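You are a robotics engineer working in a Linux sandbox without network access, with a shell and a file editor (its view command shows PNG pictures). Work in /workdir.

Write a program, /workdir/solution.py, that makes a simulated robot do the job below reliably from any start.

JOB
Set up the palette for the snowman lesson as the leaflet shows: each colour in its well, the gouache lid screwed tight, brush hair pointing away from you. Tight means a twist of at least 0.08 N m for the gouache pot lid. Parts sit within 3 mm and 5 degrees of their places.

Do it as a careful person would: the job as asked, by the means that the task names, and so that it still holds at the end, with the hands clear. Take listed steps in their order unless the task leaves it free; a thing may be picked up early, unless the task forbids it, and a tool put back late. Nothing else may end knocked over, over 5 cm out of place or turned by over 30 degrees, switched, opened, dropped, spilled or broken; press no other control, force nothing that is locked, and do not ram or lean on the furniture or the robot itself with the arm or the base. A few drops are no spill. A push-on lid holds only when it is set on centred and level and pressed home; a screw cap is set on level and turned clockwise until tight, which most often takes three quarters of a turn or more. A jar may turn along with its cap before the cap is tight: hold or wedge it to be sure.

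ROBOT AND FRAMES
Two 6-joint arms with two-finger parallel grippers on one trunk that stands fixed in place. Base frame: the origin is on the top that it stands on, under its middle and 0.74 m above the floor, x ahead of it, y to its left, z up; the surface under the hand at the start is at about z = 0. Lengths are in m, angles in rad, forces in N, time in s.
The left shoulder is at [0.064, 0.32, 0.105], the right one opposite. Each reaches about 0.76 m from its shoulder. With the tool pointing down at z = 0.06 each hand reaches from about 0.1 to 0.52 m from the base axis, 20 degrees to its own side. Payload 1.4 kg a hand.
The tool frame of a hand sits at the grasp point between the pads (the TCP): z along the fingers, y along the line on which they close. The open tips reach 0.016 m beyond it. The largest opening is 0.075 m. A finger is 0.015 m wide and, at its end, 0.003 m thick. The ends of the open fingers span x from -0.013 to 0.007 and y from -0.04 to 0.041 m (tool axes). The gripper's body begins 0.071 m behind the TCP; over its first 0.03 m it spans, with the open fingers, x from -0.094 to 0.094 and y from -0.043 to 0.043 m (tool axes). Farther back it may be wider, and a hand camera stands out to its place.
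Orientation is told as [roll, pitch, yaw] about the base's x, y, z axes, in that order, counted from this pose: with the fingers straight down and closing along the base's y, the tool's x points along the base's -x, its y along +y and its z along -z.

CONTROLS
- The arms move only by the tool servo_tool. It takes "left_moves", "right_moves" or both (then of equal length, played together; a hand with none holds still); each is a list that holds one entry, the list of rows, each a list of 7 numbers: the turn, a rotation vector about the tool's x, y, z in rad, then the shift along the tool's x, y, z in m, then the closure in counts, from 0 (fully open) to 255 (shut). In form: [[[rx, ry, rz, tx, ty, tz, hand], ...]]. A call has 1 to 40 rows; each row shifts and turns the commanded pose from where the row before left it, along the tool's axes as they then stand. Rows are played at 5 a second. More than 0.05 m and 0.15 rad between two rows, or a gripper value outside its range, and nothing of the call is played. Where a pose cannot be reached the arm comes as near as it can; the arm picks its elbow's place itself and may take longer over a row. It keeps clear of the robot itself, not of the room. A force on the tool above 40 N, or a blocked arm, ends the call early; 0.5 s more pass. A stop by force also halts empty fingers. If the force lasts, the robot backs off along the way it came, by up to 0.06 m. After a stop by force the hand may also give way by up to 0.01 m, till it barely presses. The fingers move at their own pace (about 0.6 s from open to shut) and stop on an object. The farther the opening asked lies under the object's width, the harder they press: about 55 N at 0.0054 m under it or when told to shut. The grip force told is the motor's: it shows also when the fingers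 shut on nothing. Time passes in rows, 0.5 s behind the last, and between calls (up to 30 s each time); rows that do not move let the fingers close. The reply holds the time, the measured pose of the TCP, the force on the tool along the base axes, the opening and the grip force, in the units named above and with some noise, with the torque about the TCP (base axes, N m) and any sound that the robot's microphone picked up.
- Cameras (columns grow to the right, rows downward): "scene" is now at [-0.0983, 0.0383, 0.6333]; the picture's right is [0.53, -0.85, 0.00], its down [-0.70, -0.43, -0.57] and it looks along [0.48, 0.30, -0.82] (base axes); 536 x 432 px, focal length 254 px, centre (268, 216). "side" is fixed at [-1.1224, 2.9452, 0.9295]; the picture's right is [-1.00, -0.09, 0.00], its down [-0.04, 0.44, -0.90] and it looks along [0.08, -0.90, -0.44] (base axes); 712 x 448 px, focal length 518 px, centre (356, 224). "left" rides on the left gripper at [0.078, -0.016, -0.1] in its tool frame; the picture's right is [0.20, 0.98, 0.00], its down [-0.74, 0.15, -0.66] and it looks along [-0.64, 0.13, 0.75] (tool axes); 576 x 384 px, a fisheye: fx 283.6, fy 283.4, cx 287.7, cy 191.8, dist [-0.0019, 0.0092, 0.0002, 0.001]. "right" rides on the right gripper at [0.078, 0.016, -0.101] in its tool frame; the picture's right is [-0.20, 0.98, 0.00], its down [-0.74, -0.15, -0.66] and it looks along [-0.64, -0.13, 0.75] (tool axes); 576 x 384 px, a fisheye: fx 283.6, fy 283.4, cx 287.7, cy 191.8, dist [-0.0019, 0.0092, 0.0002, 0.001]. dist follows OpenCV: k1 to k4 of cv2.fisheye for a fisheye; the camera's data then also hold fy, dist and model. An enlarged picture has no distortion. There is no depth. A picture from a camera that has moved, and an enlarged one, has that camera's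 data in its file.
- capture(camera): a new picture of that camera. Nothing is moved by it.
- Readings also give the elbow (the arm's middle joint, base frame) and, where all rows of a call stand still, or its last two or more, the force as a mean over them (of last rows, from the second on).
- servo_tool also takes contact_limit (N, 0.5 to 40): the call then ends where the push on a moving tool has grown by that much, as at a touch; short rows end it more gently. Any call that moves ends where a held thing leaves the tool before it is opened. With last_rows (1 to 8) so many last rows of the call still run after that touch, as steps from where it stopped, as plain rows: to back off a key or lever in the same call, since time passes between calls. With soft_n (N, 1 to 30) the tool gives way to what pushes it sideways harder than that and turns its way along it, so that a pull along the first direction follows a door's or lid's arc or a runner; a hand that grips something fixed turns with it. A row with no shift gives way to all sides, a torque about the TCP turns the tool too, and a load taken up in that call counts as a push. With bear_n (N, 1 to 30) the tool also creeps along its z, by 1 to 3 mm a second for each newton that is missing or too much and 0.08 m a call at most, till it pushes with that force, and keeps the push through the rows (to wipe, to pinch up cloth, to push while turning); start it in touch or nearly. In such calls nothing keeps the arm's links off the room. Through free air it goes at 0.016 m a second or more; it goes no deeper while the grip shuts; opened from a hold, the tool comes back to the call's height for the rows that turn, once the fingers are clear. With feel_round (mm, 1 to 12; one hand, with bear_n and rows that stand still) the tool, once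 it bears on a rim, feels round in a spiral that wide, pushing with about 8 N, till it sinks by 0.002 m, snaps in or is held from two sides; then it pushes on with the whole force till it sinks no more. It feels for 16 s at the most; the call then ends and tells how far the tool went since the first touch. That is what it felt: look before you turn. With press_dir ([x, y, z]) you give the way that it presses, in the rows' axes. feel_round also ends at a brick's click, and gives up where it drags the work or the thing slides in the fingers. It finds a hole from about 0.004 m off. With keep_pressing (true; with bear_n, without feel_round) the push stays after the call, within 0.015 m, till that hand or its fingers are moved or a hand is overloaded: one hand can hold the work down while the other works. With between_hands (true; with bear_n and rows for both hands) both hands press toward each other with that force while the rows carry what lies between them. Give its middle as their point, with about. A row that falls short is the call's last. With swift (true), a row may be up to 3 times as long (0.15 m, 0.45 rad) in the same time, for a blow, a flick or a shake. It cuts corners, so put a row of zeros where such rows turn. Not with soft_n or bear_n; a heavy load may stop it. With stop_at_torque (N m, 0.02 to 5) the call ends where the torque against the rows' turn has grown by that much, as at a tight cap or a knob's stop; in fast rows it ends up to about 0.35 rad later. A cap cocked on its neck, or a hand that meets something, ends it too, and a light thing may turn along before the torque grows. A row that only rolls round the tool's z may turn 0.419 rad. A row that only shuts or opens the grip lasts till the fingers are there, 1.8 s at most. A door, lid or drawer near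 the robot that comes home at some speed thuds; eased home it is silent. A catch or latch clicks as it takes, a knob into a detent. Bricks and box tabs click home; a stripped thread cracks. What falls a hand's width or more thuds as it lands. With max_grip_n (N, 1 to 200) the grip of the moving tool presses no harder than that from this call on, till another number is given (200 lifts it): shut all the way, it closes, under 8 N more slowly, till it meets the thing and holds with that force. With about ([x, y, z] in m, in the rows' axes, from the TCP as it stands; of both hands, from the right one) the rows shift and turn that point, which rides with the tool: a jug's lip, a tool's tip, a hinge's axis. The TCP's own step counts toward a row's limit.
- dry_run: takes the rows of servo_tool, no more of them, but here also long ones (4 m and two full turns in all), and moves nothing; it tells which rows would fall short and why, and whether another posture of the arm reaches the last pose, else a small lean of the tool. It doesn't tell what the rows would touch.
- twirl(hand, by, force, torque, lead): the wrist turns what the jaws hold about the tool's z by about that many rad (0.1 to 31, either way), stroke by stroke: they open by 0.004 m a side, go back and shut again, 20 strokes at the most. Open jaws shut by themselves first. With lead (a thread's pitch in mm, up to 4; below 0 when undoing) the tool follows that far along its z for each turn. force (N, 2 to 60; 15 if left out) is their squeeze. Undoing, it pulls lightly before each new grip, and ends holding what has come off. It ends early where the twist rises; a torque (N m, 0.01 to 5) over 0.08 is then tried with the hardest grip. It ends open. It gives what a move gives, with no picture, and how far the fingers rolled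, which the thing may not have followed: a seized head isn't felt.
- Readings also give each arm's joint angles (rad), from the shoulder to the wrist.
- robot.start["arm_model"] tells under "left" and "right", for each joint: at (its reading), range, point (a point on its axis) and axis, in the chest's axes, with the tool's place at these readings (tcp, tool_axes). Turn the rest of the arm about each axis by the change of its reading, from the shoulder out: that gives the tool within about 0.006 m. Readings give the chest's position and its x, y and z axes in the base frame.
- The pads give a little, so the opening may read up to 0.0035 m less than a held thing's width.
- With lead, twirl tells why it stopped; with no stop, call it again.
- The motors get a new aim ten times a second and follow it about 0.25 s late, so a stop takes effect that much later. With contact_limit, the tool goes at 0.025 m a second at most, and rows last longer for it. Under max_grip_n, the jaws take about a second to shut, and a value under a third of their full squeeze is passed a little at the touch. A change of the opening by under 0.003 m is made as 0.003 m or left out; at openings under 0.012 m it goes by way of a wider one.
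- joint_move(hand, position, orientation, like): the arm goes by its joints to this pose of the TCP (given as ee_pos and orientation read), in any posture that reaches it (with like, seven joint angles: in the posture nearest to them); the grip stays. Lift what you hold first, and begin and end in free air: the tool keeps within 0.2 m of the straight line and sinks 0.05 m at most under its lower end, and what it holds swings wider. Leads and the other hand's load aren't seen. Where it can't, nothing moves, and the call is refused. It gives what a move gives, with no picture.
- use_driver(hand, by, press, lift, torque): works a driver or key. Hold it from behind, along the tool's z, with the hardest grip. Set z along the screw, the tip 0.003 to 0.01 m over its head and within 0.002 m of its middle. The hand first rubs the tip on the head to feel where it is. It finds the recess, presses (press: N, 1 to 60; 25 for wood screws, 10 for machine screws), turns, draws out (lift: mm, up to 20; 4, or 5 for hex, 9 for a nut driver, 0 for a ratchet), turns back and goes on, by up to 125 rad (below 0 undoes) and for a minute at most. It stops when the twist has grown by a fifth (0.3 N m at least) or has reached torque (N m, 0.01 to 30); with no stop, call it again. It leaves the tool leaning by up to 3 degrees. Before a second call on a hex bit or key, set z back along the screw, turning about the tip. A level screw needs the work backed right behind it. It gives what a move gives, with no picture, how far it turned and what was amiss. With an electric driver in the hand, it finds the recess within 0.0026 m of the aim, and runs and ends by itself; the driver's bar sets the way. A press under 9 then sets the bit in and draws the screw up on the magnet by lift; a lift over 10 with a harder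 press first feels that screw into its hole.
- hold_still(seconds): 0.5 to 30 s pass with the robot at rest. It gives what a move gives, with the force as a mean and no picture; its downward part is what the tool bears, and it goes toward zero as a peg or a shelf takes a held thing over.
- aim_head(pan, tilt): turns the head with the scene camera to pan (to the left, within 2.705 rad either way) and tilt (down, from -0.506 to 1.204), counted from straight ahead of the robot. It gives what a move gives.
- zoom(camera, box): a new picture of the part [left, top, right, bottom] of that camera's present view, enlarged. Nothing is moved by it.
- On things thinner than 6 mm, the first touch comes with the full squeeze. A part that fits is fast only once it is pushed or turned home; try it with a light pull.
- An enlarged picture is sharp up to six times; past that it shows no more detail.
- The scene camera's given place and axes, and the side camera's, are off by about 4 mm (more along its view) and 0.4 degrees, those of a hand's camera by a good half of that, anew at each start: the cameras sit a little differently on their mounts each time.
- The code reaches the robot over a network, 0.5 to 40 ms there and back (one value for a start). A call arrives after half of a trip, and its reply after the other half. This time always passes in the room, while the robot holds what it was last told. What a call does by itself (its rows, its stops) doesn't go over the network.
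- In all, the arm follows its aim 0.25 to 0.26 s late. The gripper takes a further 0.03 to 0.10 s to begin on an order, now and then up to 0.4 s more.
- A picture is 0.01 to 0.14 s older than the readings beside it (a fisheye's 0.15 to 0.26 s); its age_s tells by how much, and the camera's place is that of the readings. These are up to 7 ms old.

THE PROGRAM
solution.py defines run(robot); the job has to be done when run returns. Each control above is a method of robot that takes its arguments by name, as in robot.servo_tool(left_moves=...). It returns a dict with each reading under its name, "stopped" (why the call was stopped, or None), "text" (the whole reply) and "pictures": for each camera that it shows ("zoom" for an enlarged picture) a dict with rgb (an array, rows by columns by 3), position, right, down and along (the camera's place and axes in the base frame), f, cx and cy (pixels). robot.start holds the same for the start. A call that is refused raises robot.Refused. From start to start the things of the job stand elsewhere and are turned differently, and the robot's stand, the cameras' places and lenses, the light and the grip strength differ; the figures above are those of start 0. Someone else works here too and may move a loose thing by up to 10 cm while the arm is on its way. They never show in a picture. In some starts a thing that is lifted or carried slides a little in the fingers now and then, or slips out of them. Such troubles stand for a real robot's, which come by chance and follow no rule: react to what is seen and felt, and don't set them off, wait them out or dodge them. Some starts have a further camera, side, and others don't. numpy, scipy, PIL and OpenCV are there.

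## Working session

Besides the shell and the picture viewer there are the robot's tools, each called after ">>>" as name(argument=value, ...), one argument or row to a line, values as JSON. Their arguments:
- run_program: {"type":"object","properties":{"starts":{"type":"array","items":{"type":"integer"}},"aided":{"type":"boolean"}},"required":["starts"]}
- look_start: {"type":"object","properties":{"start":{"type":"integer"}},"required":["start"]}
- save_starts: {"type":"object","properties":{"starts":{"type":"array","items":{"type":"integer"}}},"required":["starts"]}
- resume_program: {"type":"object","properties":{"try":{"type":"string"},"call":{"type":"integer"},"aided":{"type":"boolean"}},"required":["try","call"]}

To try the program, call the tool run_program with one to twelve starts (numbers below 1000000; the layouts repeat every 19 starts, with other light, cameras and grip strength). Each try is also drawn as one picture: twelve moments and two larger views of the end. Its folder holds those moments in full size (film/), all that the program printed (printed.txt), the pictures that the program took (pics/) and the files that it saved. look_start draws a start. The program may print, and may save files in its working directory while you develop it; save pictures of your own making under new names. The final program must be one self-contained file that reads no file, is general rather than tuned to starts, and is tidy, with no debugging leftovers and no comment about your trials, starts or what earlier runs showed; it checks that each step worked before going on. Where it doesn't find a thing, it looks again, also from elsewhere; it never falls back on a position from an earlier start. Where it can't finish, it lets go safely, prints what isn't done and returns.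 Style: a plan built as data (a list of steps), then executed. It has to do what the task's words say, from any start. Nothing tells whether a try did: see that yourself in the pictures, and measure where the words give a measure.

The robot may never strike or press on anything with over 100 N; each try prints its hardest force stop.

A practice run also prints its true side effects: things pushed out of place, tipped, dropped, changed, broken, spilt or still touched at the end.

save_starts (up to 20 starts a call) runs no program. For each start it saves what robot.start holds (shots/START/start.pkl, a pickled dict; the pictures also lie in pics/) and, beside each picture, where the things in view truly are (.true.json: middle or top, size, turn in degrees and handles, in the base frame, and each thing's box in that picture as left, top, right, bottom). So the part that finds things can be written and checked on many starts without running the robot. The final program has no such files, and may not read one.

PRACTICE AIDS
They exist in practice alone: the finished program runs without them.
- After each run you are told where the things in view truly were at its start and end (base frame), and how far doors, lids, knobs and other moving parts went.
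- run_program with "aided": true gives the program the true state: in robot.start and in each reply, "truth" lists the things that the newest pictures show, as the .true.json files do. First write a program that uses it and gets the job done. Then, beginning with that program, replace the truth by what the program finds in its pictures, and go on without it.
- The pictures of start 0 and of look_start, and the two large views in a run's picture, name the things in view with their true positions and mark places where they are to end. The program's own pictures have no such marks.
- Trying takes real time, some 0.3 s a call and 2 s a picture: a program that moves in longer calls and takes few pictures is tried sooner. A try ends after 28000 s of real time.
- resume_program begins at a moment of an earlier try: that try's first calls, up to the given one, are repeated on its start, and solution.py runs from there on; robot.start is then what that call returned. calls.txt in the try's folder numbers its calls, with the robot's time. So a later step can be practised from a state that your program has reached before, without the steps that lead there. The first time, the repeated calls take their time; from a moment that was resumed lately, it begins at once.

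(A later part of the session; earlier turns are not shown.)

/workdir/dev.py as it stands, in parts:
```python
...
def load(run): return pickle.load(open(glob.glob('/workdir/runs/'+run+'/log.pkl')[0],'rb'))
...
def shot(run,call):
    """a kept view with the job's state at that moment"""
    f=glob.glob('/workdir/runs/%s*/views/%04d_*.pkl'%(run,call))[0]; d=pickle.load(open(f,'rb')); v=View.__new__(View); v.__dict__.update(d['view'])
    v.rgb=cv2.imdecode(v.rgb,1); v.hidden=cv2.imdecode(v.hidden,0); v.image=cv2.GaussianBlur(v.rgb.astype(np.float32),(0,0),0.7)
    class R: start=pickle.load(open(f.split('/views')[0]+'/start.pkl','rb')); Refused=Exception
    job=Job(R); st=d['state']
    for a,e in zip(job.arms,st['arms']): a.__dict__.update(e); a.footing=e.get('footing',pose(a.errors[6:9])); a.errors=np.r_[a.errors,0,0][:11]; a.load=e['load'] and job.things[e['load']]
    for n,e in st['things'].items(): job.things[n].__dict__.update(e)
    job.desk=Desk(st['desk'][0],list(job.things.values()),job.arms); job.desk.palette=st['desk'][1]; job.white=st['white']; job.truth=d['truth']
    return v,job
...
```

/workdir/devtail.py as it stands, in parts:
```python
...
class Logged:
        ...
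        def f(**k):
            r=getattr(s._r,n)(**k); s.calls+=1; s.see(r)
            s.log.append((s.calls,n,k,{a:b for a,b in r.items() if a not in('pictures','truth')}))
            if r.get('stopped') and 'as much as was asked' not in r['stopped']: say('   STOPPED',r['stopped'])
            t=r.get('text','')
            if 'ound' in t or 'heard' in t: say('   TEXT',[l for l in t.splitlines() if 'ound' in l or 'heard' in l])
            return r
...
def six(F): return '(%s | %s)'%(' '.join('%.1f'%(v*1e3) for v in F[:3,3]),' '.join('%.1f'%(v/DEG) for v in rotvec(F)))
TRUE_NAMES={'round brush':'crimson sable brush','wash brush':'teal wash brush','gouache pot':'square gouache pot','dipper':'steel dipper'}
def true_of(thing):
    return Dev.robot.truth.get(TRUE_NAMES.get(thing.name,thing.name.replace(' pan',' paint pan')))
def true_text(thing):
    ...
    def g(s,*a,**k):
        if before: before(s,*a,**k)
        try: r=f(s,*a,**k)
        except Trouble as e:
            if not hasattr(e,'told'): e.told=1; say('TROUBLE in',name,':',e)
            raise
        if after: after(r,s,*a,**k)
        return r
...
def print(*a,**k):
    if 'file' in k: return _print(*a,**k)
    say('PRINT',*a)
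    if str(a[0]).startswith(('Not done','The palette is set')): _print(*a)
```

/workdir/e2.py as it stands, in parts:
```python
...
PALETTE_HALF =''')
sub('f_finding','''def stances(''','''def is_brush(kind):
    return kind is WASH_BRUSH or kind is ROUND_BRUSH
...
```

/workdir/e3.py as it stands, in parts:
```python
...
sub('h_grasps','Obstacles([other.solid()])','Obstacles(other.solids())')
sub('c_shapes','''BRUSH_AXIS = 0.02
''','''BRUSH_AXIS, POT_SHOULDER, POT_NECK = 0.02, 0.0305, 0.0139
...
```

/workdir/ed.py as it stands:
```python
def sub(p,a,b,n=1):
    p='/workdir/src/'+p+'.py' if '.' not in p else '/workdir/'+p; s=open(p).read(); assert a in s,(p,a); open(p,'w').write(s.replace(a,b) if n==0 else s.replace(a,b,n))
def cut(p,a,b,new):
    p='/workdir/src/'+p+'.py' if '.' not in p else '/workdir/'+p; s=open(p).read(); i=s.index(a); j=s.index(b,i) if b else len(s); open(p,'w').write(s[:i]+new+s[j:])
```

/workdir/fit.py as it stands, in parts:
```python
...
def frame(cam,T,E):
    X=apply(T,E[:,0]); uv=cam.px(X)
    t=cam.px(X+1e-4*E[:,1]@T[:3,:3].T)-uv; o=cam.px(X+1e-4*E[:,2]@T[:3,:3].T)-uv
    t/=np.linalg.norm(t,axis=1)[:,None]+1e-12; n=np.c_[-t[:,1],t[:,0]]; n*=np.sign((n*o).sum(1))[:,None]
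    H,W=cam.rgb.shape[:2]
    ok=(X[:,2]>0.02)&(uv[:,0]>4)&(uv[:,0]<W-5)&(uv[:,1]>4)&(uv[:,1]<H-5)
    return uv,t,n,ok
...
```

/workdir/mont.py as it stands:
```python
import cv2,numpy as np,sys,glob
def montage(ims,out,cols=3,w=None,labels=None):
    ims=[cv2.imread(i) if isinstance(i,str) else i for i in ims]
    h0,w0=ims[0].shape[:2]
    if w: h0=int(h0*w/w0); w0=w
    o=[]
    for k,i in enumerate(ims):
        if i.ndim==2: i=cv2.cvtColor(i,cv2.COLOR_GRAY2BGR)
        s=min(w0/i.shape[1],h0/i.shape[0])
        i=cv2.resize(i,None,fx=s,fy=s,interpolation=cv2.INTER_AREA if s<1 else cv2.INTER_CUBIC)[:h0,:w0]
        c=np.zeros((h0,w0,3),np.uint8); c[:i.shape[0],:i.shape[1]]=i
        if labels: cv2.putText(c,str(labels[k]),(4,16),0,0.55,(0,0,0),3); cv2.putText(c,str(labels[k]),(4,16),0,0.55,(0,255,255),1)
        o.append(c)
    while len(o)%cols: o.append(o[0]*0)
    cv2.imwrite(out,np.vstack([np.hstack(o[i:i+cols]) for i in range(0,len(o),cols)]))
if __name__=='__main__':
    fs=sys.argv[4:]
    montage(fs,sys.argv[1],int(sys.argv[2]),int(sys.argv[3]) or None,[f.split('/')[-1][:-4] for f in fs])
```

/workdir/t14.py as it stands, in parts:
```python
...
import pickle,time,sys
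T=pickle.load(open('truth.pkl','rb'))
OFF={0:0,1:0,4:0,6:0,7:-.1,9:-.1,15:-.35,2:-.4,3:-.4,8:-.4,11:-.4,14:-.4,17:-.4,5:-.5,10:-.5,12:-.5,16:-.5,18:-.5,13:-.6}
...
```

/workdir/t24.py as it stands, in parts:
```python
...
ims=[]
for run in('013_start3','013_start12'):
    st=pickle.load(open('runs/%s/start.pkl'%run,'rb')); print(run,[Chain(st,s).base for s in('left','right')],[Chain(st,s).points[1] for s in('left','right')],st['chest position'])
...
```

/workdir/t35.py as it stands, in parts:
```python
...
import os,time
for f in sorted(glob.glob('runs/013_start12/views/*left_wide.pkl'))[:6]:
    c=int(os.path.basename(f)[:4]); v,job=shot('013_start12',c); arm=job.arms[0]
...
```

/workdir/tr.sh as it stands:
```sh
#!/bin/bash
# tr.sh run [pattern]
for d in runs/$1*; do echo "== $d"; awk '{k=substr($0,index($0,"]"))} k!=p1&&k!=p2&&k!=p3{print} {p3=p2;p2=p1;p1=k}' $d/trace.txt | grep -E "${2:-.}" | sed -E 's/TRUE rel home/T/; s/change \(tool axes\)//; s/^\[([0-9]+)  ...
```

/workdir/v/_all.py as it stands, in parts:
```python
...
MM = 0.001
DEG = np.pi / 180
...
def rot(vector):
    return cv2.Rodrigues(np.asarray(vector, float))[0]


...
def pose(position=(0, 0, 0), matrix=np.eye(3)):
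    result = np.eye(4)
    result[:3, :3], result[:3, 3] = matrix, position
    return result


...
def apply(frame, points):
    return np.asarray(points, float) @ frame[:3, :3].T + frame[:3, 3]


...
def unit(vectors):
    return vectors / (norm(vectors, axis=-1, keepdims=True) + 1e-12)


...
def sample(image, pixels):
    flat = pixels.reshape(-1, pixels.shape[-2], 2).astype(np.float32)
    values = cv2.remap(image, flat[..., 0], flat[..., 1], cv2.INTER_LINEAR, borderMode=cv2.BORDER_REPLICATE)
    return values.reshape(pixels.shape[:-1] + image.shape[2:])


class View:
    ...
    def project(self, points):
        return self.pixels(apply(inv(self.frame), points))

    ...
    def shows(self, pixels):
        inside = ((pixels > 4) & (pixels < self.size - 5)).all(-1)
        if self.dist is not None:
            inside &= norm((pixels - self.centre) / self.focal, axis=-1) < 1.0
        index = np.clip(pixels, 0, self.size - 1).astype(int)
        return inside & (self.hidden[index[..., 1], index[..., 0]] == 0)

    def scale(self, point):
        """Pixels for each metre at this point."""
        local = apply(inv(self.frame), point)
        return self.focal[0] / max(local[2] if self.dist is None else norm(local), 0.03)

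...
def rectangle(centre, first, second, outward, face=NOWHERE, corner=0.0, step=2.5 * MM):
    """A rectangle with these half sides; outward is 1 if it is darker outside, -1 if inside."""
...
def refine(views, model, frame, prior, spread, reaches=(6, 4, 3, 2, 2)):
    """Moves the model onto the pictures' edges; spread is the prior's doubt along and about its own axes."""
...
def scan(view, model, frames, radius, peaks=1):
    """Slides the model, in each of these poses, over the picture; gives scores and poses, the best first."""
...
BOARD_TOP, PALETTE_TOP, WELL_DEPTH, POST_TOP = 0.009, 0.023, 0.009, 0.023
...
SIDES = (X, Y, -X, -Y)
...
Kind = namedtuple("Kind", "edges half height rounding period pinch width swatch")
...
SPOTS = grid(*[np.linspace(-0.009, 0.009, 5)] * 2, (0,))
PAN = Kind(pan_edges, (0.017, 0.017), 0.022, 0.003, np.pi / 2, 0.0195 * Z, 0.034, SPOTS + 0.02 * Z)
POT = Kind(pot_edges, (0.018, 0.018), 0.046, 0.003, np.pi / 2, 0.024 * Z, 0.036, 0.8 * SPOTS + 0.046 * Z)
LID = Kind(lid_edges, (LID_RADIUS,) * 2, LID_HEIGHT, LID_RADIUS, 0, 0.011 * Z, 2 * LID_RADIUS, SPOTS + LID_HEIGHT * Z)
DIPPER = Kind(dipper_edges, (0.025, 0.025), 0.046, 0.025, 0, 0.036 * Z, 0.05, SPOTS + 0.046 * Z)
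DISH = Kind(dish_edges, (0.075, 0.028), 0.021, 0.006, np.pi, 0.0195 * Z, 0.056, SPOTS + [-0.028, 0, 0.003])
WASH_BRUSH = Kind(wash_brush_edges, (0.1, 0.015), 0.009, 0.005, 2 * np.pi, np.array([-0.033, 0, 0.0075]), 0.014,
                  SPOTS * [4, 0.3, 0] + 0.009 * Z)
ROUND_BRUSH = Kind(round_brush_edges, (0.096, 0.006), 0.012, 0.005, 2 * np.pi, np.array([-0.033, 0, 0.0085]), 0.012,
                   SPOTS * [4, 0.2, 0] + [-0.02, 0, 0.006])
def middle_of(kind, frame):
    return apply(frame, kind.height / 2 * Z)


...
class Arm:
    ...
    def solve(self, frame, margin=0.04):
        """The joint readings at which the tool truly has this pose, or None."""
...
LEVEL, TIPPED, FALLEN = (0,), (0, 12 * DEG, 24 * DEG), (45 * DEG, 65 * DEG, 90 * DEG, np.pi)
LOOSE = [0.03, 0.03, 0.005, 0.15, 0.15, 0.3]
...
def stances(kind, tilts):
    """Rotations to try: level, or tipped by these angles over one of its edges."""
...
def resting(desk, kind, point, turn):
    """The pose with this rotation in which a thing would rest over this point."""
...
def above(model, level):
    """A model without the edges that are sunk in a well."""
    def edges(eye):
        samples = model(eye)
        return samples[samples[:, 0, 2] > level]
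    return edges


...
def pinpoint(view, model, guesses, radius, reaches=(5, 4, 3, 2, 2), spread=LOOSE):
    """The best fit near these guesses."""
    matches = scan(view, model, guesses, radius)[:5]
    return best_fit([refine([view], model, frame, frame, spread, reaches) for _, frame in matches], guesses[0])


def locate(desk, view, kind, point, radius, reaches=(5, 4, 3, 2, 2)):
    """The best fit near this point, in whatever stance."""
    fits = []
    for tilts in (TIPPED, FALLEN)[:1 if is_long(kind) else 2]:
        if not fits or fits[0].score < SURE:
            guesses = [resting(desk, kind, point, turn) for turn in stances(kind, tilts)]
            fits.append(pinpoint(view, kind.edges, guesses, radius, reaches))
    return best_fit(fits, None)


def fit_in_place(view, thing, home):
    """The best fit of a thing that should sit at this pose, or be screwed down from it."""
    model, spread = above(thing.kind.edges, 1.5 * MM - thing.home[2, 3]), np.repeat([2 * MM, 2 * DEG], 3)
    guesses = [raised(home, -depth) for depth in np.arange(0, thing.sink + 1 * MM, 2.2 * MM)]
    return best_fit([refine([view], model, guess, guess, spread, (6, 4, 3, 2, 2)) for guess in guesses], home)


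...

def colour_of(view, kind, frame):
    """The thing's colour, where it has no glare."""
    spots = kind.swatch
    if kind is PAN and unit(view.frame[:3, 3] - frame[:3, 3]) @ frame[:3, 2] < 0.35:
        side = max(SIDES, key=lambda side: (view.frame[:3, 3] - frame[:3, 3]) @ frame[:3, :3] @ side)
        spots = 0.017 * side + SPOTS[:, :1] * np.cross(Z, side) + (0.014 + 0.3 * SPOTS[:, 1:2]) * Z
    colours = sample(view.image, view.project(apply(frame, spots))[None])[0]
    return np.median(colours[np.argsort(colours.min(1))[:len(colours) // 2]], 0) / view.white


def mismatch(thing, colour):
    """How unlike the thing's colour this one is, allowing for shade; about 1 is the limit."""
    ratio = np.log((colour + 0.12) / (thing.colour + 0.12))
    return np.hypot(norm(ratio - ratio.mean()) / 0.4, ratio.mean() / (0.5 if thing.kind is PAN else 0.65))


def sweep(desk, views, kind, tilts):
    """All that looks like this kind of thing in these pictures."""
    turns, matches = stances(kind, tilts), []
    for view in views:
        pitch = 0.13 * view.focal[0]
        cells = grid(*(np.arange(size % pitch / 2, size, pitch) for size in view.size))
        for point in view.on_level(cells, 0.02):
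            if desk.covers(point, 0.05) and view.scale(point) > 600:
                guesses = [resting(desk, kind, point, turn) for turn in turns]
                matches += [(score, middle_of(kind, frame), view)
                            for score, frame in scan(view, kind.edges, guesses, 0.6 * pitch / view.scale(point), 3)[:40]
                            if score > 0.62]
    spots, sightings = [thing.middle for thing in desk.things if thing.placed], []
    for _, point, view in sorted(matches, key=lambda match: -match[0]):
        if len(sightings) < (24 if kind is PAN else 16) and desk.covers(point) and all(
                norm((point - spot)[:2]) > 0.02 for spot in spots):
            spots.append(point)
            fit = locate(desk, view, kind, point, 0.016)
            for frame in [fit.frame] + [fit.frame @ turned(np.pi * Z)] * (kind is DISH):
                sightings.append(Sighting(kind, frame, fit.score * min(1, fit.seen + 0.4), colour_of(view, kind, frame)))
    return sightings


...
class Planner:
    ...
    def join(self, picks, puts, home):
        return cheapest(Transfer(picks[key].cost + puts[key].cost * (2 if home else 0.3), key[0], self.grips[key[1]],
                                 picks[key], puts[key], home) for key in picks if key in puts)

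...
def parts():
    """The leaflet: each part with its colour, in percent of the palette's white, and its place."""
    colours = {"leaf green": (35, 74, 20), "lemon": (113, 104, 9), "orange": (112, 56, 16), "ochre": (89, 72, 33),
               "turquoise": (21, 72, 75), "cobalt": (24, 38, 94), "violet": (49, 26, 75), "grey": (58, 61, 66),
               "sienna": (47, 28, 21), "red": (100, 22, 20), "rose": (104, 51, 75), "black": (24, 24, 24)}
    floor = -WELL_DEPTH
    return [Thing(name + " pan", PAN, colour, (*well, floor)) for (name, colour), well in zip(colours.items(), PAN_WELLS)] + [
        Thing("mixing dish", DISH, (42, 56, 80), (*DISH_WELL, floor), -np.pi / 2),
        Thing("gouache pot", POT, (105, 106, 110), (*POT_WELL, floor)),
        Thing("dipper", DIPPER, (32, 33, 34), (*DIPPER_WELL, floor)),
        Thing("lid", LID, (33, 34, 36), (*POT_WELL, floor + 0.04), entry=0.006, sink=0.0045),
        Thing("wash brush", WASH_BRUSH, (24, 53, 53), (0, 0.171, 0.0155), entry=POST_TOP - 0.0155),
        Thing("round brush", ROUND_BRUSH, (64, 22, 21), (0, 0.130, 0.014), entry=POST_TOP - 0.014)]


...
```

View /workdir/v/a.png

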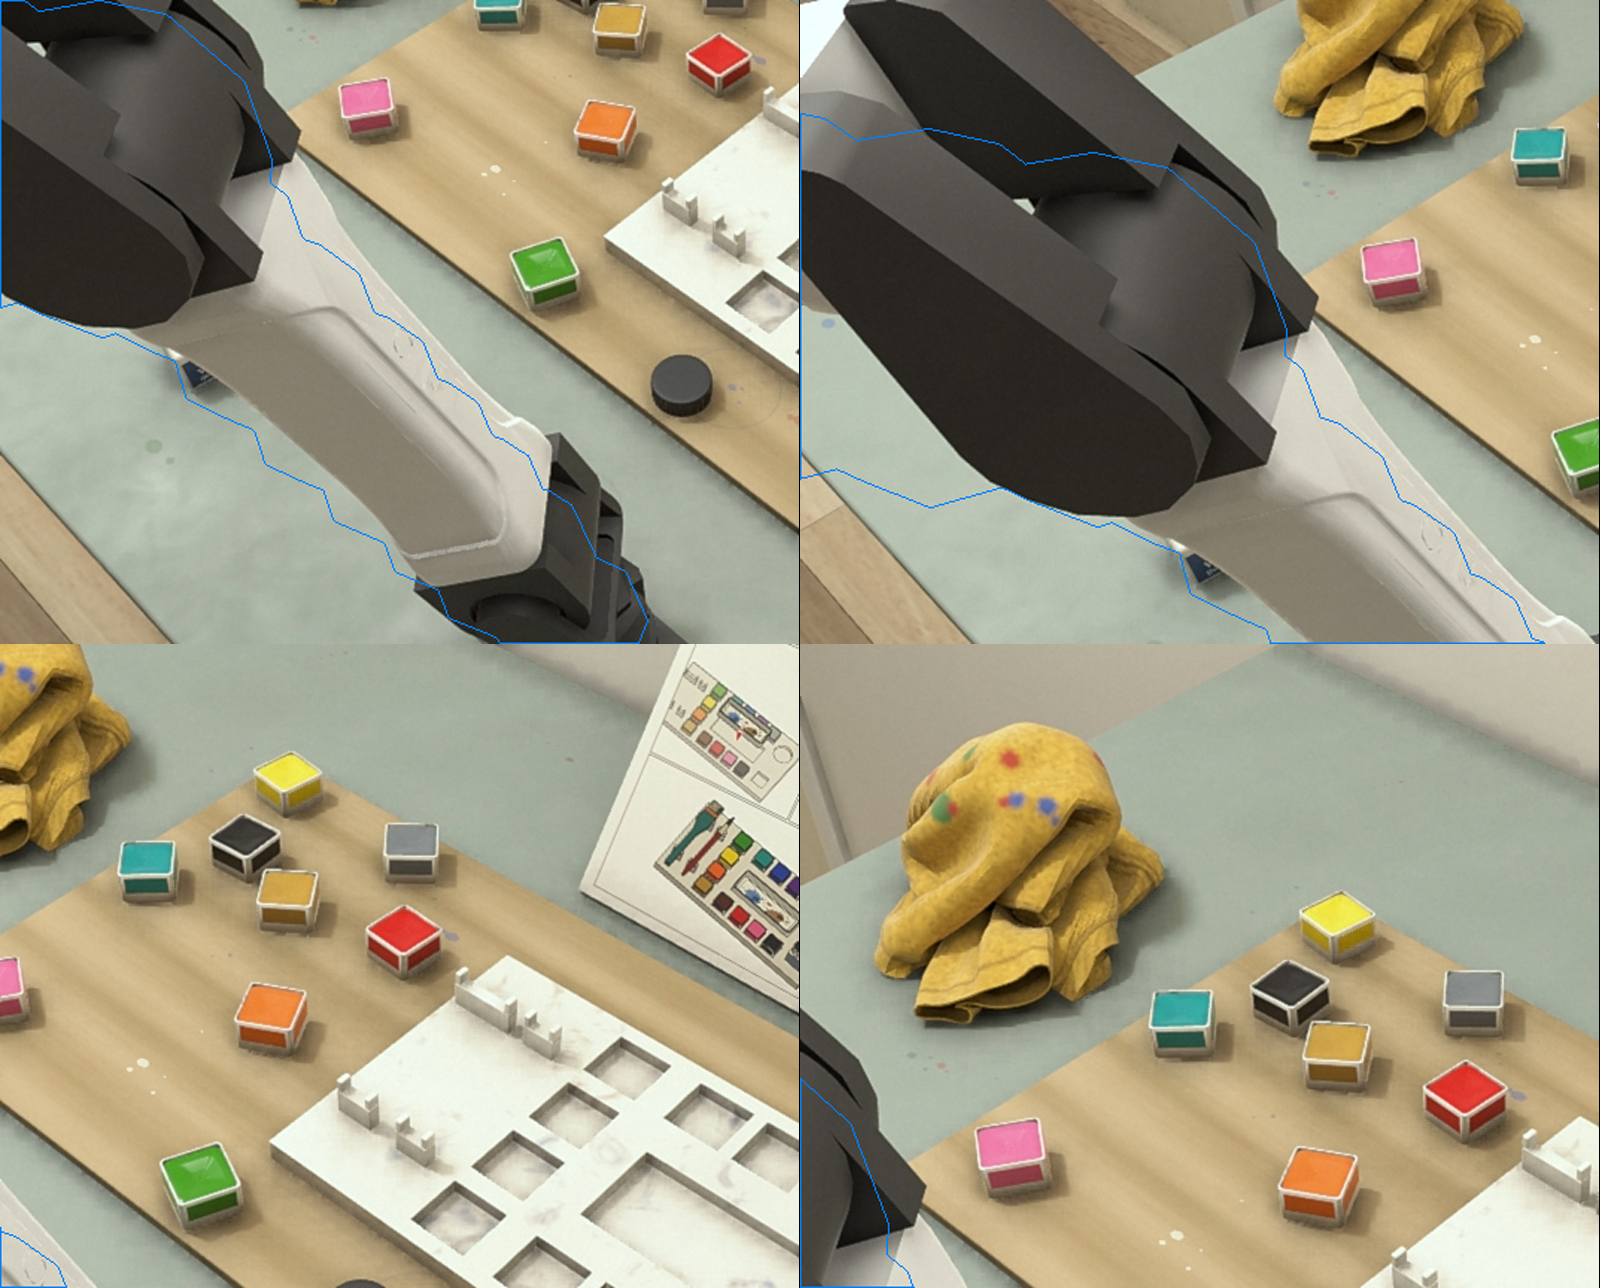

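```bash
cd /workdir && cat > h.py <<'EOF'
"""harness for head surveys"""
from dev import *
import pickle,time,sys,re,os
T=pickle.load(open('truth.pkl','rb'))
OFF={0:0,1:0,4:0,6:0,7:-.1,9:-.1,15:-.35,2:-.4,3:-.4,8:-.4,11:-.4,14:-.4,17:-.4,5:-.5,10:-.5,12:-.5,16:-.5,18:-.5,13:-.6}
TN={'round brush':'crimson sable brush','wash brush':'teal wash brush','gouache pot':'square gouache pot','dipper':'steel dipper'}
def tname(t): return TN.get(t.name,t.name.replace(' pan',' paint pan'))
def layout(run): return int(run.split('start')[1])%19
def true_frame(job,t,x,L):
    P=pose((.35,.285+OFF[L],PALETTE_TOP)); R=rot(x['yaw']*DEG*Z); c=np.array(x['centre'])
    if x.get('tilt',0)>3:
        l=apply(inv(P),c); out=min([(abs(l[0]+.17),-X),(abs(l[0]-.17),X),(abs(l[1]-.45),Y)],key=lambda a:a[0])[1]
        R=rot(np.cross(Z,out)*x['tilt']*DEG)@R
    return job.desk.origin@inv(P)@pose(c-R[:,2]*t.kind.height/2,R)
def start_truth(job,L):
    out={}
    for t in job.desk.things:
        x=T[L].get(tname(t))
        if t.kind is ROUND_BRUSH: x=dict(centre=(.35,-.135+OFF[L],.029),yaw=0)
        if x: out[t.name]=true_frame(job,t,x,L)
    return out
def calls(run,tag='head'): return [int(os.path.basename(f)[:4]) for f in sorted(glob.glob('runs/%s/views/*_%s.pkl'%(run,tag)))]
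def surveys(run,n=3):
    """first n postures: lists of tiles"""
    cs=calls(run); groups=[[cs[0]]]
    for a,b in zip(cs,cs[1:]):
        if b==a+1: groups[-1].append(b)
        elif b-a<5 and len(groups)<n: groups.append([b])
        else: break
    return [g[1:] for g in groups if len(g)>5]
RUNS=['018_start%d'%s for s in(0,1,2,4,5,13)]+['013_start3','013_start12']
EOF
cat > t37.py <<'EOF'
from h import *
for run in RUNS:
    G=surveys(run); vs=[shot(run,c) for c in G[0]]; job=vs[0][1]; tr=start_truth(job,layout(run)); o=[]
    for n,F in tr.items():
        t=job.things[n]; m=middle_of(t.kind,F)
        c=[v for v,_ in vs if v.shows(v.project(apply(F,t.skin))).all()]
        if not c: o.append(n[:4]+':hid'); continue
        v=max(c,key=lambda v:v.scale(m)); s=scan(v,t.kind.edges,[F],.012)[0]; f=refine([v],t.kind.edges,s[1],s[1],LOOSE,(5,4,3,2,2))
        o.append('%s:%.2f/%.2f/%.1f'%(n[:4],s[0],f.score,mismatch(t,colour_of(v,t.kind,f.frame))))
    print(run,len(G),' '.join(o))
EOF
python t37.py
```

```text
018_start0 3 leaf:0.89/0.82/0.1 lemo:0.92/0.78/1.4 oran:0.94/0.89/0.4 ochr:0.87/0.77/0.1 turq:0.92/0.84/0.1 coba:0.94/0.82/0.1 viol:hid grey:0.91/0.85/0.1 sien:0.97/0.81/0.2 red :0.93/0.77/0.1 rose:hid blac:0.91/0.76/0.1 mixi:0.95/0.98/0.2 goua:hid dipp:0.94/0.87/0.1 wash:0.97/0.90/0.0 roun:0.96/0.74/0.1
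018_start1 2 leaf:0.31/0.24/1.8 lemo:0.37/0.25/2.8 oran:0.39/0.33/2.6 ochr:0.41/0.29/1.7 turq:0.33/0.32/2.5 coba:0.65/0.53/1.6 viol:0.25/0.24/1.8 grey:0.23/0.21/0.8 sien:0.00/0.00/2.0 red :0.30/0.17/2.1 rose:0.17/0.13/1.0 blac:0.16/0.16/1.8 mixi:0.38/0.25/0.2 goua:0.21/0.24/0.8 dipp:0.17/0.14/1.0 wash:0.95/0.94/0.1 roun:0.93/0.79/0.3
018_start2 1 leaf:0.90/0.87/0.1 lemo:0.92/0.81/1.2 oran:0.93/0.89/0.2 ochr:0.93/0.86/0.1 turq:0.95/0.81/0.1 coba:0.90/0.87/0.1 viol:0.94/0.88/0.1 grey:0.97/0.88/0.0 sien:0.93/0.89/0.2 red :0.95/0.83/0.2 rose:0.96/0.88/0.1 blac:0.97/0.84/0.3 mixi:0.98/0.96/0.4 goua:0.95/0.74/0.3 dipp:0.95/0.87/0.1 wash:0.96/0.96/0.0 roun:0.96/0.80/0.1
018_start4 3 leaf:0.97/0.79/0.2 lemo:0.88/0.59/1.8 oran:0.92/0.79/0.8 ochr:0.92/0.75/0.1 turq:0.96/0.75/0.1 coba:hid viol:hid grey:0.96/0.79/0.0 sien:hid red :0.90/0.70/0.1 rose:0.94/0.79/0.2 blac:0.88/0.69/0.1 mixi:0.95/0.94/0.2 goua:hid dipp:0.87/0.78/0.3 wash:0.97/0.90/0.1 roun:0.96/0.65/0.1
018_start5 3 leaf:0.96/0.86/0.2 lemo:0.93/0.80/0.5 oran:0.93/0.85/0.3 ochr:0.88/0.76/0.2 turq:0.96/0.81/0.2 coba:0.95/0.78/0.4 viol:0.90/0.79/0.2 grey:0.93/0.78/0.1 sien:0.98/0.86/0.2 red :0.93/0.71/0.3 rose:0.97/0.93/0.1 blac:0.92/0.75/0.3 mixi:0.98/0.84/0.3 goua:hid dipp:0.90/0.82/0.1 wash:0.96/0.93/0.1 roun:0.96/0.75/0.3
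018_start13 1 leaf:0.95/0.92/0.3 lemo:0.90/0.73/1.0 oran:0.94/0.81/0.8 ochr:0.92/0.81/0.1 turq:0.96/0.82/0.1 coba:0.97/0.93/0.3 viol:0.96/0.90/0.1 grey:0.94/0.79/0.1 sien:0.94/0.89/0.2 red :0.94/0.75/0.4 rose:0.95/0.96/0.1 blac:0.95/0.78/0.1 mixi:0.95/0.83/0.3 goua:0.94/0.73/0.3 dipp:0.94/0.86/0.3 wash:0.95/0.94/0.1 roun:0.93/0.79/0.3
013_start3 1 leaf:0.97/0.91/0.1 lemo:0.91/0.76/0.1 oran:0.93/0.82/0.1 ochr:0.92/0.84/0.0 turq:0.99/0.88/0.2 coba:0.96/0.84/0.1 viol:0.96/0.87/0.1 grey:0.94/0.81/0.0 sien:0.98/0.84/0.1 red :0.96/0.82/0.1 rose:0.92/0.83/0.1 blac:0.93/0.79/0.1 mixi:0.99/0.97/0.3 goua:0.89/0.66/0.3 dipp:0.93/0.87/0.1 wash:0.96/0.96/0.0 roun:0.96/0.78/0.1
013_start12 3 leaf:0.89/0.79/0.1 lemo:0.94/0.80/0.8 oran:0.94/0.90/0.2 ochr:0.86/0.79/0.0 turq:0.91/0.76/0.2 coba:0.96/0.86/0.2 viol:0.85/0.82/0.1 grey:0.96/0.89/0.0 sien:0.98/0.92/0.1 red :0.95/0.81/0.1 rose:0.93/0.93/0.2 blac:0.95/0.83/0.0 mixi:0.98/0.95/0.3 goua:0.94/0.65/0.3 dipp:0.92/0.84/0.1 wash:0.96/0.95/0.1 roun:0.97/0.78/0.2
```

```bash
cd /workdir && cat > t38.py <<'EOF'
from h import *
print({k[:5]:(np.round(v['centre'],3).tolist(),v['yaw']) for k,v in list(T[1].items())[:4]})
v,job=shot('018_start1',6); print(six(job.desk.origin), surveys('018_start1'))
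rows={}
for run in RUNS:
    if run=='018_start1': continue
    G=surveys(run); vs=[shot(run,c) for c in G[0]]; job=vs[0][1]; tr=start_truth(job,layout(run)); print(run,vs[0][0].white.round(),end='; ')
    for n,F in tr.items():
        t=job.things[n]; m=middle_of(t.kind,F)
        c=[v for v,_ in vs if v.shows(v.project(apply(F,t.skin))).all()]
        if not c or t.kind is not PAN: continue
        v=max(c,key=lambda v:v.scale(m)); s=scan(v,t.kind.edges,[F],.012)[0]; f=refine([v],t.kind.edges,s[1],s[1],LOOSE,(5,4,3,2,2))
        rows.setdefault(n,[]).append('%d,%d,%d'%tuple(colour_of(v,t.kind,f.frame)*100))
print()
for n,r in rows.items(): print(n[:6],' '.join(r))
EOF
python t38.py; ./tr.sh 018_start1 'head pal|swept' | head -8
```

```text
{'ochre': ([0.448, 0.593, 0.02], 20.0), 'orang': ([0.028, 0.416, 0.011], 76.0), 'lemon': ([0.455, 0.652, 0.02], -85.0), 'leaf ': ([0.052, 0.546, 0.011], -68.0)}
(354.5 -317.5 23.0 | 0.0 0.0 -0.1) [[6, 7, 8, 9, 10, 11, 12, 13, 14, 15], [18, 19, 20, 21, 22, 23, 24, 25, 26, 27]]
018_start0 [231. 205. 177.]; 018_start2 [219. 197. 168.]; 018_start4 [228. 226. 207.]; 018_start5 [140. 129. 114.]; 018_start13 [182. 167. 141.]; 013_start3 [211. 200. 179.]; 013_start12 [194. 180. 163.]; 
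leaf g 36,74,19 36,75,20 37,73,22 31,68,16 32,72,14 34,74,18 33,72,17
lemon  110,105,29 112,106,24 105,102,34 109,98,4 117,105,1 115,106,8 86,76,0
orange 108,57,21 110,57,18 105,59,28 108,51,11 113,53,7 115,57,16 111,53,13
ochre  91,73,35 92,73,33 91,73,35 86,67,29 88,70,30 90,73,34 89,71,32
turquo 22,74,78 19,73,77 22,74,77 17,65,68 19,71,75 18,72,77 17,70,73
cobalt 25,39,94 22,38,95 17,32,86 18,34,89 22,38,95 19,35,91
grey p 63,66,71 58,61,65 59,61,66 53,56,60 55,59,64 58,61,67 58,61,66
sienna 51,31,23 48,26,18 44,24,16 47,27,18 48,28,21 48,29,22
red pa 99,24,21 100,20,16 98,22,20 95,17,15 99,17,14 100,20,19 100,20,17
black  27,26,25 22,20,18 27,25,25 20,19,18 22,21,21 23,22,22 24,24,23
violet 50,25,77 45,21,72 49,24,75 47,23,74 48,24,74
rose p 110,52,81 105,57,82 108,49,76 105,47,74 111,52,82 114,53,82
== runs/018_start1
5 head palette 0.98 (354.2 289.6 23.0 | 0.0 0.0 -0.1)
15 swept; missing ['leaf green pan', 'orange pan'] tilted [('sienna pan', 176), ('black pan', 15)]
17 head palette 0.97 (354.2 289.6 23.0 | 0.0 0.0 -0.1)
27 swept; missing [] tilted [('sienna pan', 173), ('rose pan', 87), ('black pan', 177)]
234 head palette 0.97 (354.2 289.6 23.0 | 0.0 0.0 -0.1)
244 swept; missing [] tilted [('sienna pan', 176), ('black pan', 178)]
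265 head palette 0.97 (354.2 289.6 23.0 | 0.0 0.0 -0.1)
```

```bash
cd /workdir && python - <<'EOF'
from ed import *
sub('dev.py',"glob.glob('/workdir/runs/%s*/views/%04d_*.pkl'%(run,call))[0]","glob.glob('/workdir/runs/%s/views/%04d_*.pkl'%(run,call))[0]")
sub('tr.sh','runs/$1*','runs/$1')
EOF
cat > t39.py <<'EOF'
# colour samples from hand views and head views
from h import *
out=[]
for run in RUNS:
    L=layout(run)
    for tag in('head','left_zoom','right_zoom'):
        cs=calls(run,tag); cs=cs[:32] if tag=='head' else cs[::3][:50]
        for c in cs:
            v,job=shot(run,c)
            if v.white is None: continue
            for t in job.desk.things:
                x=job.truth.get(tname(t))
                if not x or x.get('tilt',0)>3 or any(a.load is t for a in job.arms): continue
                F=true_frame(job,t,x,L)
                if not v.shows(v.project(apply(F,t.kind.swatch*[1.5,1.5,1]))).all() or apply(inv(v.frame),F[:3,3])[2]<.05: continue
                sunk=abs(F[2,3]-.014)<.002; model=above(t.kind.edges,.0105) if sunk else t.kind.edges
                s=scan(v,model,[F],.008)
                if not s: continue
                s=s[0]; f=refine([v],model,s[1],s[1],LOOSE,(5,4,3,2,2))
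                if f.score>.6 and f.seen>.7: out.append((run,tag,c,t.name,s[0],f.score,sunk,colour_of(v,t.kind,f.frame)))
pickle.dump(out,open('v/colours.pkl','wb')); print(len(out))
for t in parts():
    for cam in('head','zoom'):
        C=np.array([o[-1] for o in out if o[3]==t.name and cam in o[1]])*100
        if len(C): print(t.name[:6],cam,len(C),np.median(C,0).round(),np.percentile(C,3,0).round(),np.percentile(C,97,0).round(),end=' | ')
    print()
EOF
time python t39.py
```

```text
1065
leaf g head 71 [34. 72. 17.] [28. 65. 13.] [37. 75. 23.] | leaf g zoom 35 [26. 53. 15.] [15. 29.  4.] [35. 71. 22.] | 
lemon  head 36 [110. 103.   6.] [105.  99.   0.] [116. 106.  34.] | lemon  zoom 9 [95. 85.  2.] [53. 46.  0.] [114. 102.  17.] | 
orange head 55 [110.  54.  13.] [105.  50.   6.] [115.  59.  28.] | orange zoom 5 [93. 45. 13.] [70. 31.  3.] [105.  53.  17.] | 
ochre  head 57 [89. 71. 32.] [81. 64. 28.] [92. 74. 35.] | ochre  zoom 7 [76. 60. 29.] [59. 47. 25.] [91. 73. 34.] | 
turquo head 45 [18. 72. 75.] [15. 48. 50.] [24. 75. 79.] | turquo zoom 28 [18. 61. 64.] [ 5. 35. 35.] [25. 76. 79.] | 
cobalt head 67 [20. 35. 90.] [17. 30. 83.] [26. 39. 96.] | cobalt zoom 31 [18. 30. 78.] [10. 21. 41.] [26. 41. 94.] | 
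violet head 54 [48. 24. 74.] [42. 18. 65.] [51. 26. 77.] | violet zoom 22 [36. 18. 54.] [21. 10. 30.] [47. 23. 73.] | 
grey p head 43 [59. 62. 67.] [48. 51. 55.] [63. 66. 72.] | grey p zoom 18 [44. 46. 49.] [32. 32. 32.] [51. 54. 57.] | 
sienna head 47 [48. 28. 19.] [40. 22. 14.] [52. 31. 24.] | sienna zoom 19 [38. 20. 13.] [26. 14.  7.] [49. 28. 20.] | 
red pa head 55 [99. 21. 18.] [84. 15. 12.] [101.  24.  22.] | red pa zoom 20 [87. 13. 11.] [58.  6.  4.] [103.  17.  14.] | 
rose p head 52 [109.  52.  80.] [89. 39. 60.] [114.  57.  83.] | rose p zoom 12 [87. 39. 61.] [65. 28. 42.] [105.  48.  74.] | 
black  head 32 [23. 22. 23.] [18. 17. 16.] [28. 27. 26.] | black  zoom 10 [19. 18. 17.] [8. 7. 7.] [27. 26. 26.] | 
mixing head 66 [35. 45. 72.] [31. 43. 69.] [41. 53. 84.] | mixing zoom 14 [33. 45. 70.] [22. 29. 47.] [51. 62. 87.] | 
gouach head 37 [123. 127. 130.] [103. 105. 106.] [127. 130. 134.] | gouach zoom 9 [75. 73. 71.] [27. 27. 26.] [101. 101. 101.] | 
dipper head 49 [30. 31. 32.] [24. 24. 25.] [41. 42. 43.] | dipper zoom 9 [28. 29. 31.] [17. 16. 16.] [53. 55. 58.] | 

wash b head 41 [22. 51. 51.] [20. 47. 48.] [24. 54. 55.] | wash b zoom 3 [18. 43. 44.] [17. 29. 28.] [28. 55. 55.] | 
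round  head 6 [61. 19. 18.] [50. 17. 15.] [63. 20. 19.] | round  zoom 1 [54. 17. 15.] [54. 17. 15.] [54. 17. 15.] | 
real	1m1.856s
user	1m0.476s
sys	0m3.487s
```

```bash
cd /workdir && python - <<'EOF'
from ed import *
cut('f_finding','def colour_of(','def sweep(','''def colour_of(view, kind, frame):
    """The thing's colour, where it has no glare. From close by, a pan's white rim tells how deep in shade it lies."""
    def colours_at(points):
        return sample(view.image, view.project(apply(frame, points))[None])[0] / view.white

    eye, spots, light = apply(inv(frame), view.frame[:3, 3]), kind.swatch, 1.0
    if kind is PAN and unit(eye)[2] < 0.35:
        side = max(SIDES, key=lambda side: eye @ side)
        spots = 0.017 * side + SPOTS[:, :1] * np.cross(Z, side) + (0.014 + 0.3 * SPOTS[:, 1:2]) * Z
    elif kind is PAN and view.scale(frame[:3, 3]) > 2200:
        light = np.clip(np.percentile(colours_at(PAN_RIM).mean(1), 70) / 1.1, 0.4, 1)
    colours = colours_at(spots)
    return np.median(colours[np.argsort(colours.min(1))[:len(colours) // 2]], 0) / light


def mismatch(thing, colour):
    """How unlike the thing's colour this one is, allowing for shade and glare; about 1 is the limit."""
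    seen, known = colour + 0.1, thing.colour + 0.1
    shade, glare = np.log(seen.max() / known.max()), 1 - known / known.max()
    difference = seen / seen.max() - known / known.max()
    tint = difference @ np.linalg.solve(0.12 ** 2 * np.eye(3) + 0.4 ** 2 * np.outer(glare, glare), difference)
    return np.sqrt(tint + (shade / (0.8 if shade < 0 or thing.kind is not PAN else 0.4)) ** 2)


''')
sub('c_shapes','''PAN = Kind(''','''PAN_RIM = rectangle(0.022 * Z, 0.0163 * X, 0.0163 * Y, 0, corner=3 * MM)[:, 0]
PAN = Kind(''')
cut('i_job','''    colours = {"leaf''','''    floor =''','''    colours = {"leaf green": (34, 72, 17), "lemon": (110, 102, 10), "orange": (110, 54, 14), "ochre": (89, 71, 32),
               "turquoise": (19, 72, 75), "cobalt": (21, 36, 90), "violet": (48, 24, 74), "grey": (59, 62, 66),
               "sienna": (48, 28, 19), "red": (99, 19, 17), "rose": (108, 51, 78), "black": (23, 22, 23)}
''')
sub('i_job','(42, 56, 80)','(37, 48, 74)'); sub('i_job','(105, 106, 110)','(115, 118, 120)'); sub('i_job','(24, 53, 53)','(22, 51, 51)'); sub('i_job','(64, 22, 21)','(61, 19, 18)')
EOF
cat >> t39.py <<'EOF'
P=parts()
for t in P:
  print(t.name[:6],end=' ')
  for cam in('head','zoom'):
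    C=[o[-1] for o in out if o[3]==t.name and cam in o[1]]
    if not C: continue
    m=[mismatch(t,c) for c in C]; ot=[min((mismatch(u,c),u.name[:5]) for u in P if u.kind is t.kind and u is not t) for c in C] if t.kind is PAN else [(9,'')]*len(C)
    print(cam,'own med %.2f max %.2f; other min %.2f %s margin %.2f'%(np.median(m),max(m),*min(ot),min(o[0]-a for o,a in zip(ot,m))),end=' | ')
  print()
EOF
python t39.py | tail -18
```

```text
leaf g head own med 0.12 max 0.23; other min 3.68 lemon margin 3.45 | zoom own med 0.32 max 1.42; other min 2.67 ochre margin 1.25 | 
lemon  head own med 0.25 max 0.63; other min 1.34 ochre margin 0.70 | zoom own med 0.40 max 0.94; other min 1.60 ochre margin 0.98 | 
orange head own med 0.12 max 0.39; other min 1.60 ochre margin 1.21 | zoom own med 0.16 max 0.30; other min 1.72 red p margin 1.48 | 
ochre  head own med 0.09 max 0.14; other min 1.26 lemon margin 1.13 | zoom own med 0.13 max 0.34; other min 1.31 lemon margin 1.03 | 
turquo head own med 0.13 max 0.58; other min 2.98 cobal margin 2.41 | zoom own med 0.22 max 1.36; other min 2.27 grey  margin 0.91 | 
cobalt head own med 0.12 max 0.17; other min 2.82 viole margin 2.65 | zoom own med 0.20 max 1.30; other min 1.85 viole margin 0.55 | 
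violet head own med 0.08 max 0.19; other min 2.35 cobal margin 2.24 | zoom own med 0.38 max 1.52; other min 2.28 cobal margin 0.76 | 
grey p head own med 0.18 max 0.32; other min 1.87 black margin 1.62 | zoom own med 0.27 max 1.12; other min 0.75 black margin -0.37 | 
sienna head own med 0.23 max 0.27; other min 1.28 orang margin 1.05 | zoom own med 0.29 max 0.83; other min 1.16 orang margin 0.70 | 
red pa head own med 0.07 max 0.28; other min 1.97 orang margin 1.79 | zoom own med 0.20 max 0.56; other min 2.04 orang margin 1.71 | 
rose p head own med 0.12 max 0.38; other min 1.70 red p margin 1.33 | zoom own med 0.27 max 0.52; other min 1.61 red p margin 1.09 | 
black  head own med 0.39 max 0.62; other min 1.18 grey  margin 0.72 | zoom own med 0.59 max 0.91; other min 1.19 grey  margin 0.51 | 
mixing head own med 0.14 max 0.37; other min 9.00  margin 8.63 | zoom own med 0.33 max 0.73; other min 9.00  margin 8.27 | 
gouach head own med 0.25 max 0.91; other min 9.00  margin 8.09 | zoom own med 0.76 max 2.08; other min 9.00  margin 6.92 | 
dipper head own med 0.19 max 0.36; other min 9.00  margin 8.64 | zoom own med 0.48 max 0.78; other min 9.00  margin 8.22 | 
lid 
wash b head own med 0.07 max 0.18; other min 9.00  margin 8.82 | zoom own med 0.28 max 1.01; other min 9.00  margin 7.99 | 
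round  head own med 0.04 max 0.25; other min 9.00  margin 8.75 | zoom own med 0.16 max 0.16; other min 9.00  margin 8.84 | 
```

```bash
cd /workdir && python - <<'EOF'
from ed import *
sub('i_job','"black": (23, 22, 23)','"black": (23, 22, 22)')
cut('f_finding','def locate(','def fit_in_place(','''def locate(desk, view, kind, point, radius, reaches=(5, 4, 3, 2, 2), tilts=TIPPED):
    """The best fit near this point, in one of these stances."""
    return pinpoint(view, kind.edges, [resting(desk, kind, point, turn) for turn in stances(kind, tilts)], radius, reaches)


''')
sub('f_finding','fit = locate(desk, view, kind, point, 0.016)','fit = locate(desk, view, kind, point, 0.016, tilts=TIPPED if tilts == LEVEL else tilts)')
EOF
cat > t40.py <<'EOF'
from h import *
import dev,_all
KN={id(k):n for k,n in((PAN,'pan'),(POT,'pot'),(LID,'lid'),(DIPPER,'dip'),(DISH,'dish'),(WASH_BRUSH,'wash'),(ROUND_BRUSH,'round'))}
def one(run):
    res=[]
    for g in surveys(run)[:2]:
        vs=[shot(run,c) for c in g]; job=vs[0][1]; tr=start_truth(job,layout(run)); vs=[v for v,_ in vs]; t0=time.time()
        for t in job.desk.things: t.frame=None
        for kind in {id(t.kind):t.kind for t in job.desk.things}.values():
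            for s in sweep(job.desk,vs,kind,LEVEL):
                m=middle_of(kind,s.frame); d,n=min((norm(middle_of(job.things[n].kind,F)-m),n) for n,F in tr.items())
                mm,who=min((mismatch(t,s.colour),t.name) for t in job.desk.things if t.kind is kind)
                res.append((run,g[0],KN[id(kind)],d<.012 and job.things[n].kind is kind,s.score,mm,who,n if d<.03 else '',m,s.frame,time.time()-t0))
    return res
if __name__=='__main__':
    import multiprocessing as mp
    R=sum(mp.Pool(2).map(one,RUNS),[]); pickle.dump(R,open('v/fp.pkl','wb')); print('time',max(r[-1] for r in R))
    for k in KN.values():
        tp=sorted(r[4] for r in R if r[2]==k and r[3] and r[5]<1.2); fp=sorted(((r[4],r[5],r[6][:4],r[7][:4],r[0][9:],r[1],(r[8][:2]*100).round().astype(int).tolist()) for r in R if r[2]==k and not r[3] and r[5]<1.2),reverse=True)
        print(k,len(tp),'TP low',np.round(tp[:6],2),'med %.2f'%np.median(tp or [0])); print('   FP',len(fp),' '.join('%.2f/%.1f %s@%s %s.%d%s;'%f for f in fp[:16 if k=='lid' else 7]))
EOF
export OMP_NUM_THREADS=1; time python t40.py
```

```text
time 40.795161962509155
pan 136 TP low [0.55 0.6  0.61 0.62 0.65 0.69] med 0.81
   FP 137 0.72/1.1 sien@ 2.6[54, -19]; 0.71/1.2 sien@ 3.6[54, -19]; 0.66/0.8 sien@ 0.6[55, 20]; 0.64/1.1 sien@ 4.6[55, 19]; 0.63/0.6 blac@ 4.6[55, 16]; 0.61/0.9 grey@ 4.18[41, 26]; 0.60/0.9 grey@ 12.18[25, -46];
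pot 10 TP low [0.65 0.7  0.71 0.72 0.75 0.76] med 0.75
   FP 77 0.66/0.8 goua@ 0.6[34, 1]; 0.61/0.6 goua@ 0.18[25, 26]; 0.60/0.5 goua@goua 0.18[13, 43]; 0.59/0.5 goua@ 0.6[25, 26]; 0.59/0.6 goua@ 5.18[25, -25]; 0.58/0.6 goua@ 1.18[26, 22]; 0.58/0.5 goua@ 4.6[27, 22];
lid 0 TP low [] med 0.00
   FP 69 0.95/0.3 lid@ 0.18[7, 63]; 0.95/0.1 lid@ 2.6[36, 16]; 0.94/0.2 lid@ 1.18[14, 48]; 0.94/0.1 lid@ 4.6[21, 37]; 0.93/0.2 lid@ 5.18[19, 17]; 0.93/0.2 lid@ 5.6[19, 17]; 0.92/0.1 lid@ 3.6[21, -8]; 0.89/0.2 lid@ 1.6[14, 48]; 0.81/0.2 lid@ 13.6[5, -8]; 0.79/0.3 lid@ 12.6[16, -5]; 0.78/0.3 lid@ 12.18[16, -5]; 0.72/0.8 lid@blac 1.18[48, 75]; 0.69/0.8 lid@blac 1.6[48, 76]; 0.66/0.7 lid@grey 12.6[38, 21]; 0.63/1.1 lid@blac 2.6[36, 35]; 0.61/0.2 lid@goua 3.6[16, 22];
dip 13 TP low [0.75 0.82 0.82 0.83 0.83 0.84] med 0.84
   FP 28 0.57/0.8 dipp@ 0.6[33, 2]; 0.56/1.0 dipp@mixi 1.18[30, 1]; 0.55/1.1 dipp@mixi 1.6[30, 1]; 0.53/1.0 dipp@ 0.18[33, 2]; 0.53/1.0 dipp@mixi 1.18[31, 1]; 0.52/1.0 dipp@ 1.6[32, 0]; 0.50/1.0 dipp@ 0.18[33, 2];
dish 38 TP low [0.65 0.66 0.76 0.76 0.82 0.82] med 0.93
   FP 3 0.81/0.5 mixi@mixi 1.6[28, 3]; 0.81/0.2 mixi@mixi 2.6[32, -39]; 0.66/0.5 mixi@mixi 1.18[28, 3];
wash 20 TP low [0.7  0.83 0.87 0.88 0.89 0.9 ] med 0.93
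   FP 15 0.95/0.1 wash@wash 12.6[37, -59]; 0.95/0.1 wash@wash 12.18[37, -59]; 0.92/0.1 wash@wash 13.6[37, -69]; 0.91/0.0 wash@wash 5.6[36, -59]; 0.91/0.1 wash@wash 5.18[36, -59]; 0.90/0.1 wash@wash 13.6[37, -69]; 0.67/0.1 wash@wash 2.6[37, -48];
round 17 TP low [0.63 0.63 0.63 0.66 0.68 0.7 ] med 0.71
   FP 9 0.89/0.1 roun@roun 12.18[37, -65]; 0.89/0.1 roun@roun 13.6[37, -76]; 0.88/0.1 roun@roun 3.6[37, -55]; 0.88/0.1 roun@roun 12.6[37, -65]; 0.87/0.1 roun@roun 2.6[37, -55]; 0.84/0.1 roun@roun 5.6[36, -65]; 0.84/0.1 roun@roun 5.18[36, -65];
real	4m23.904s
user	7m54.685s
sys	0m0.995s
```

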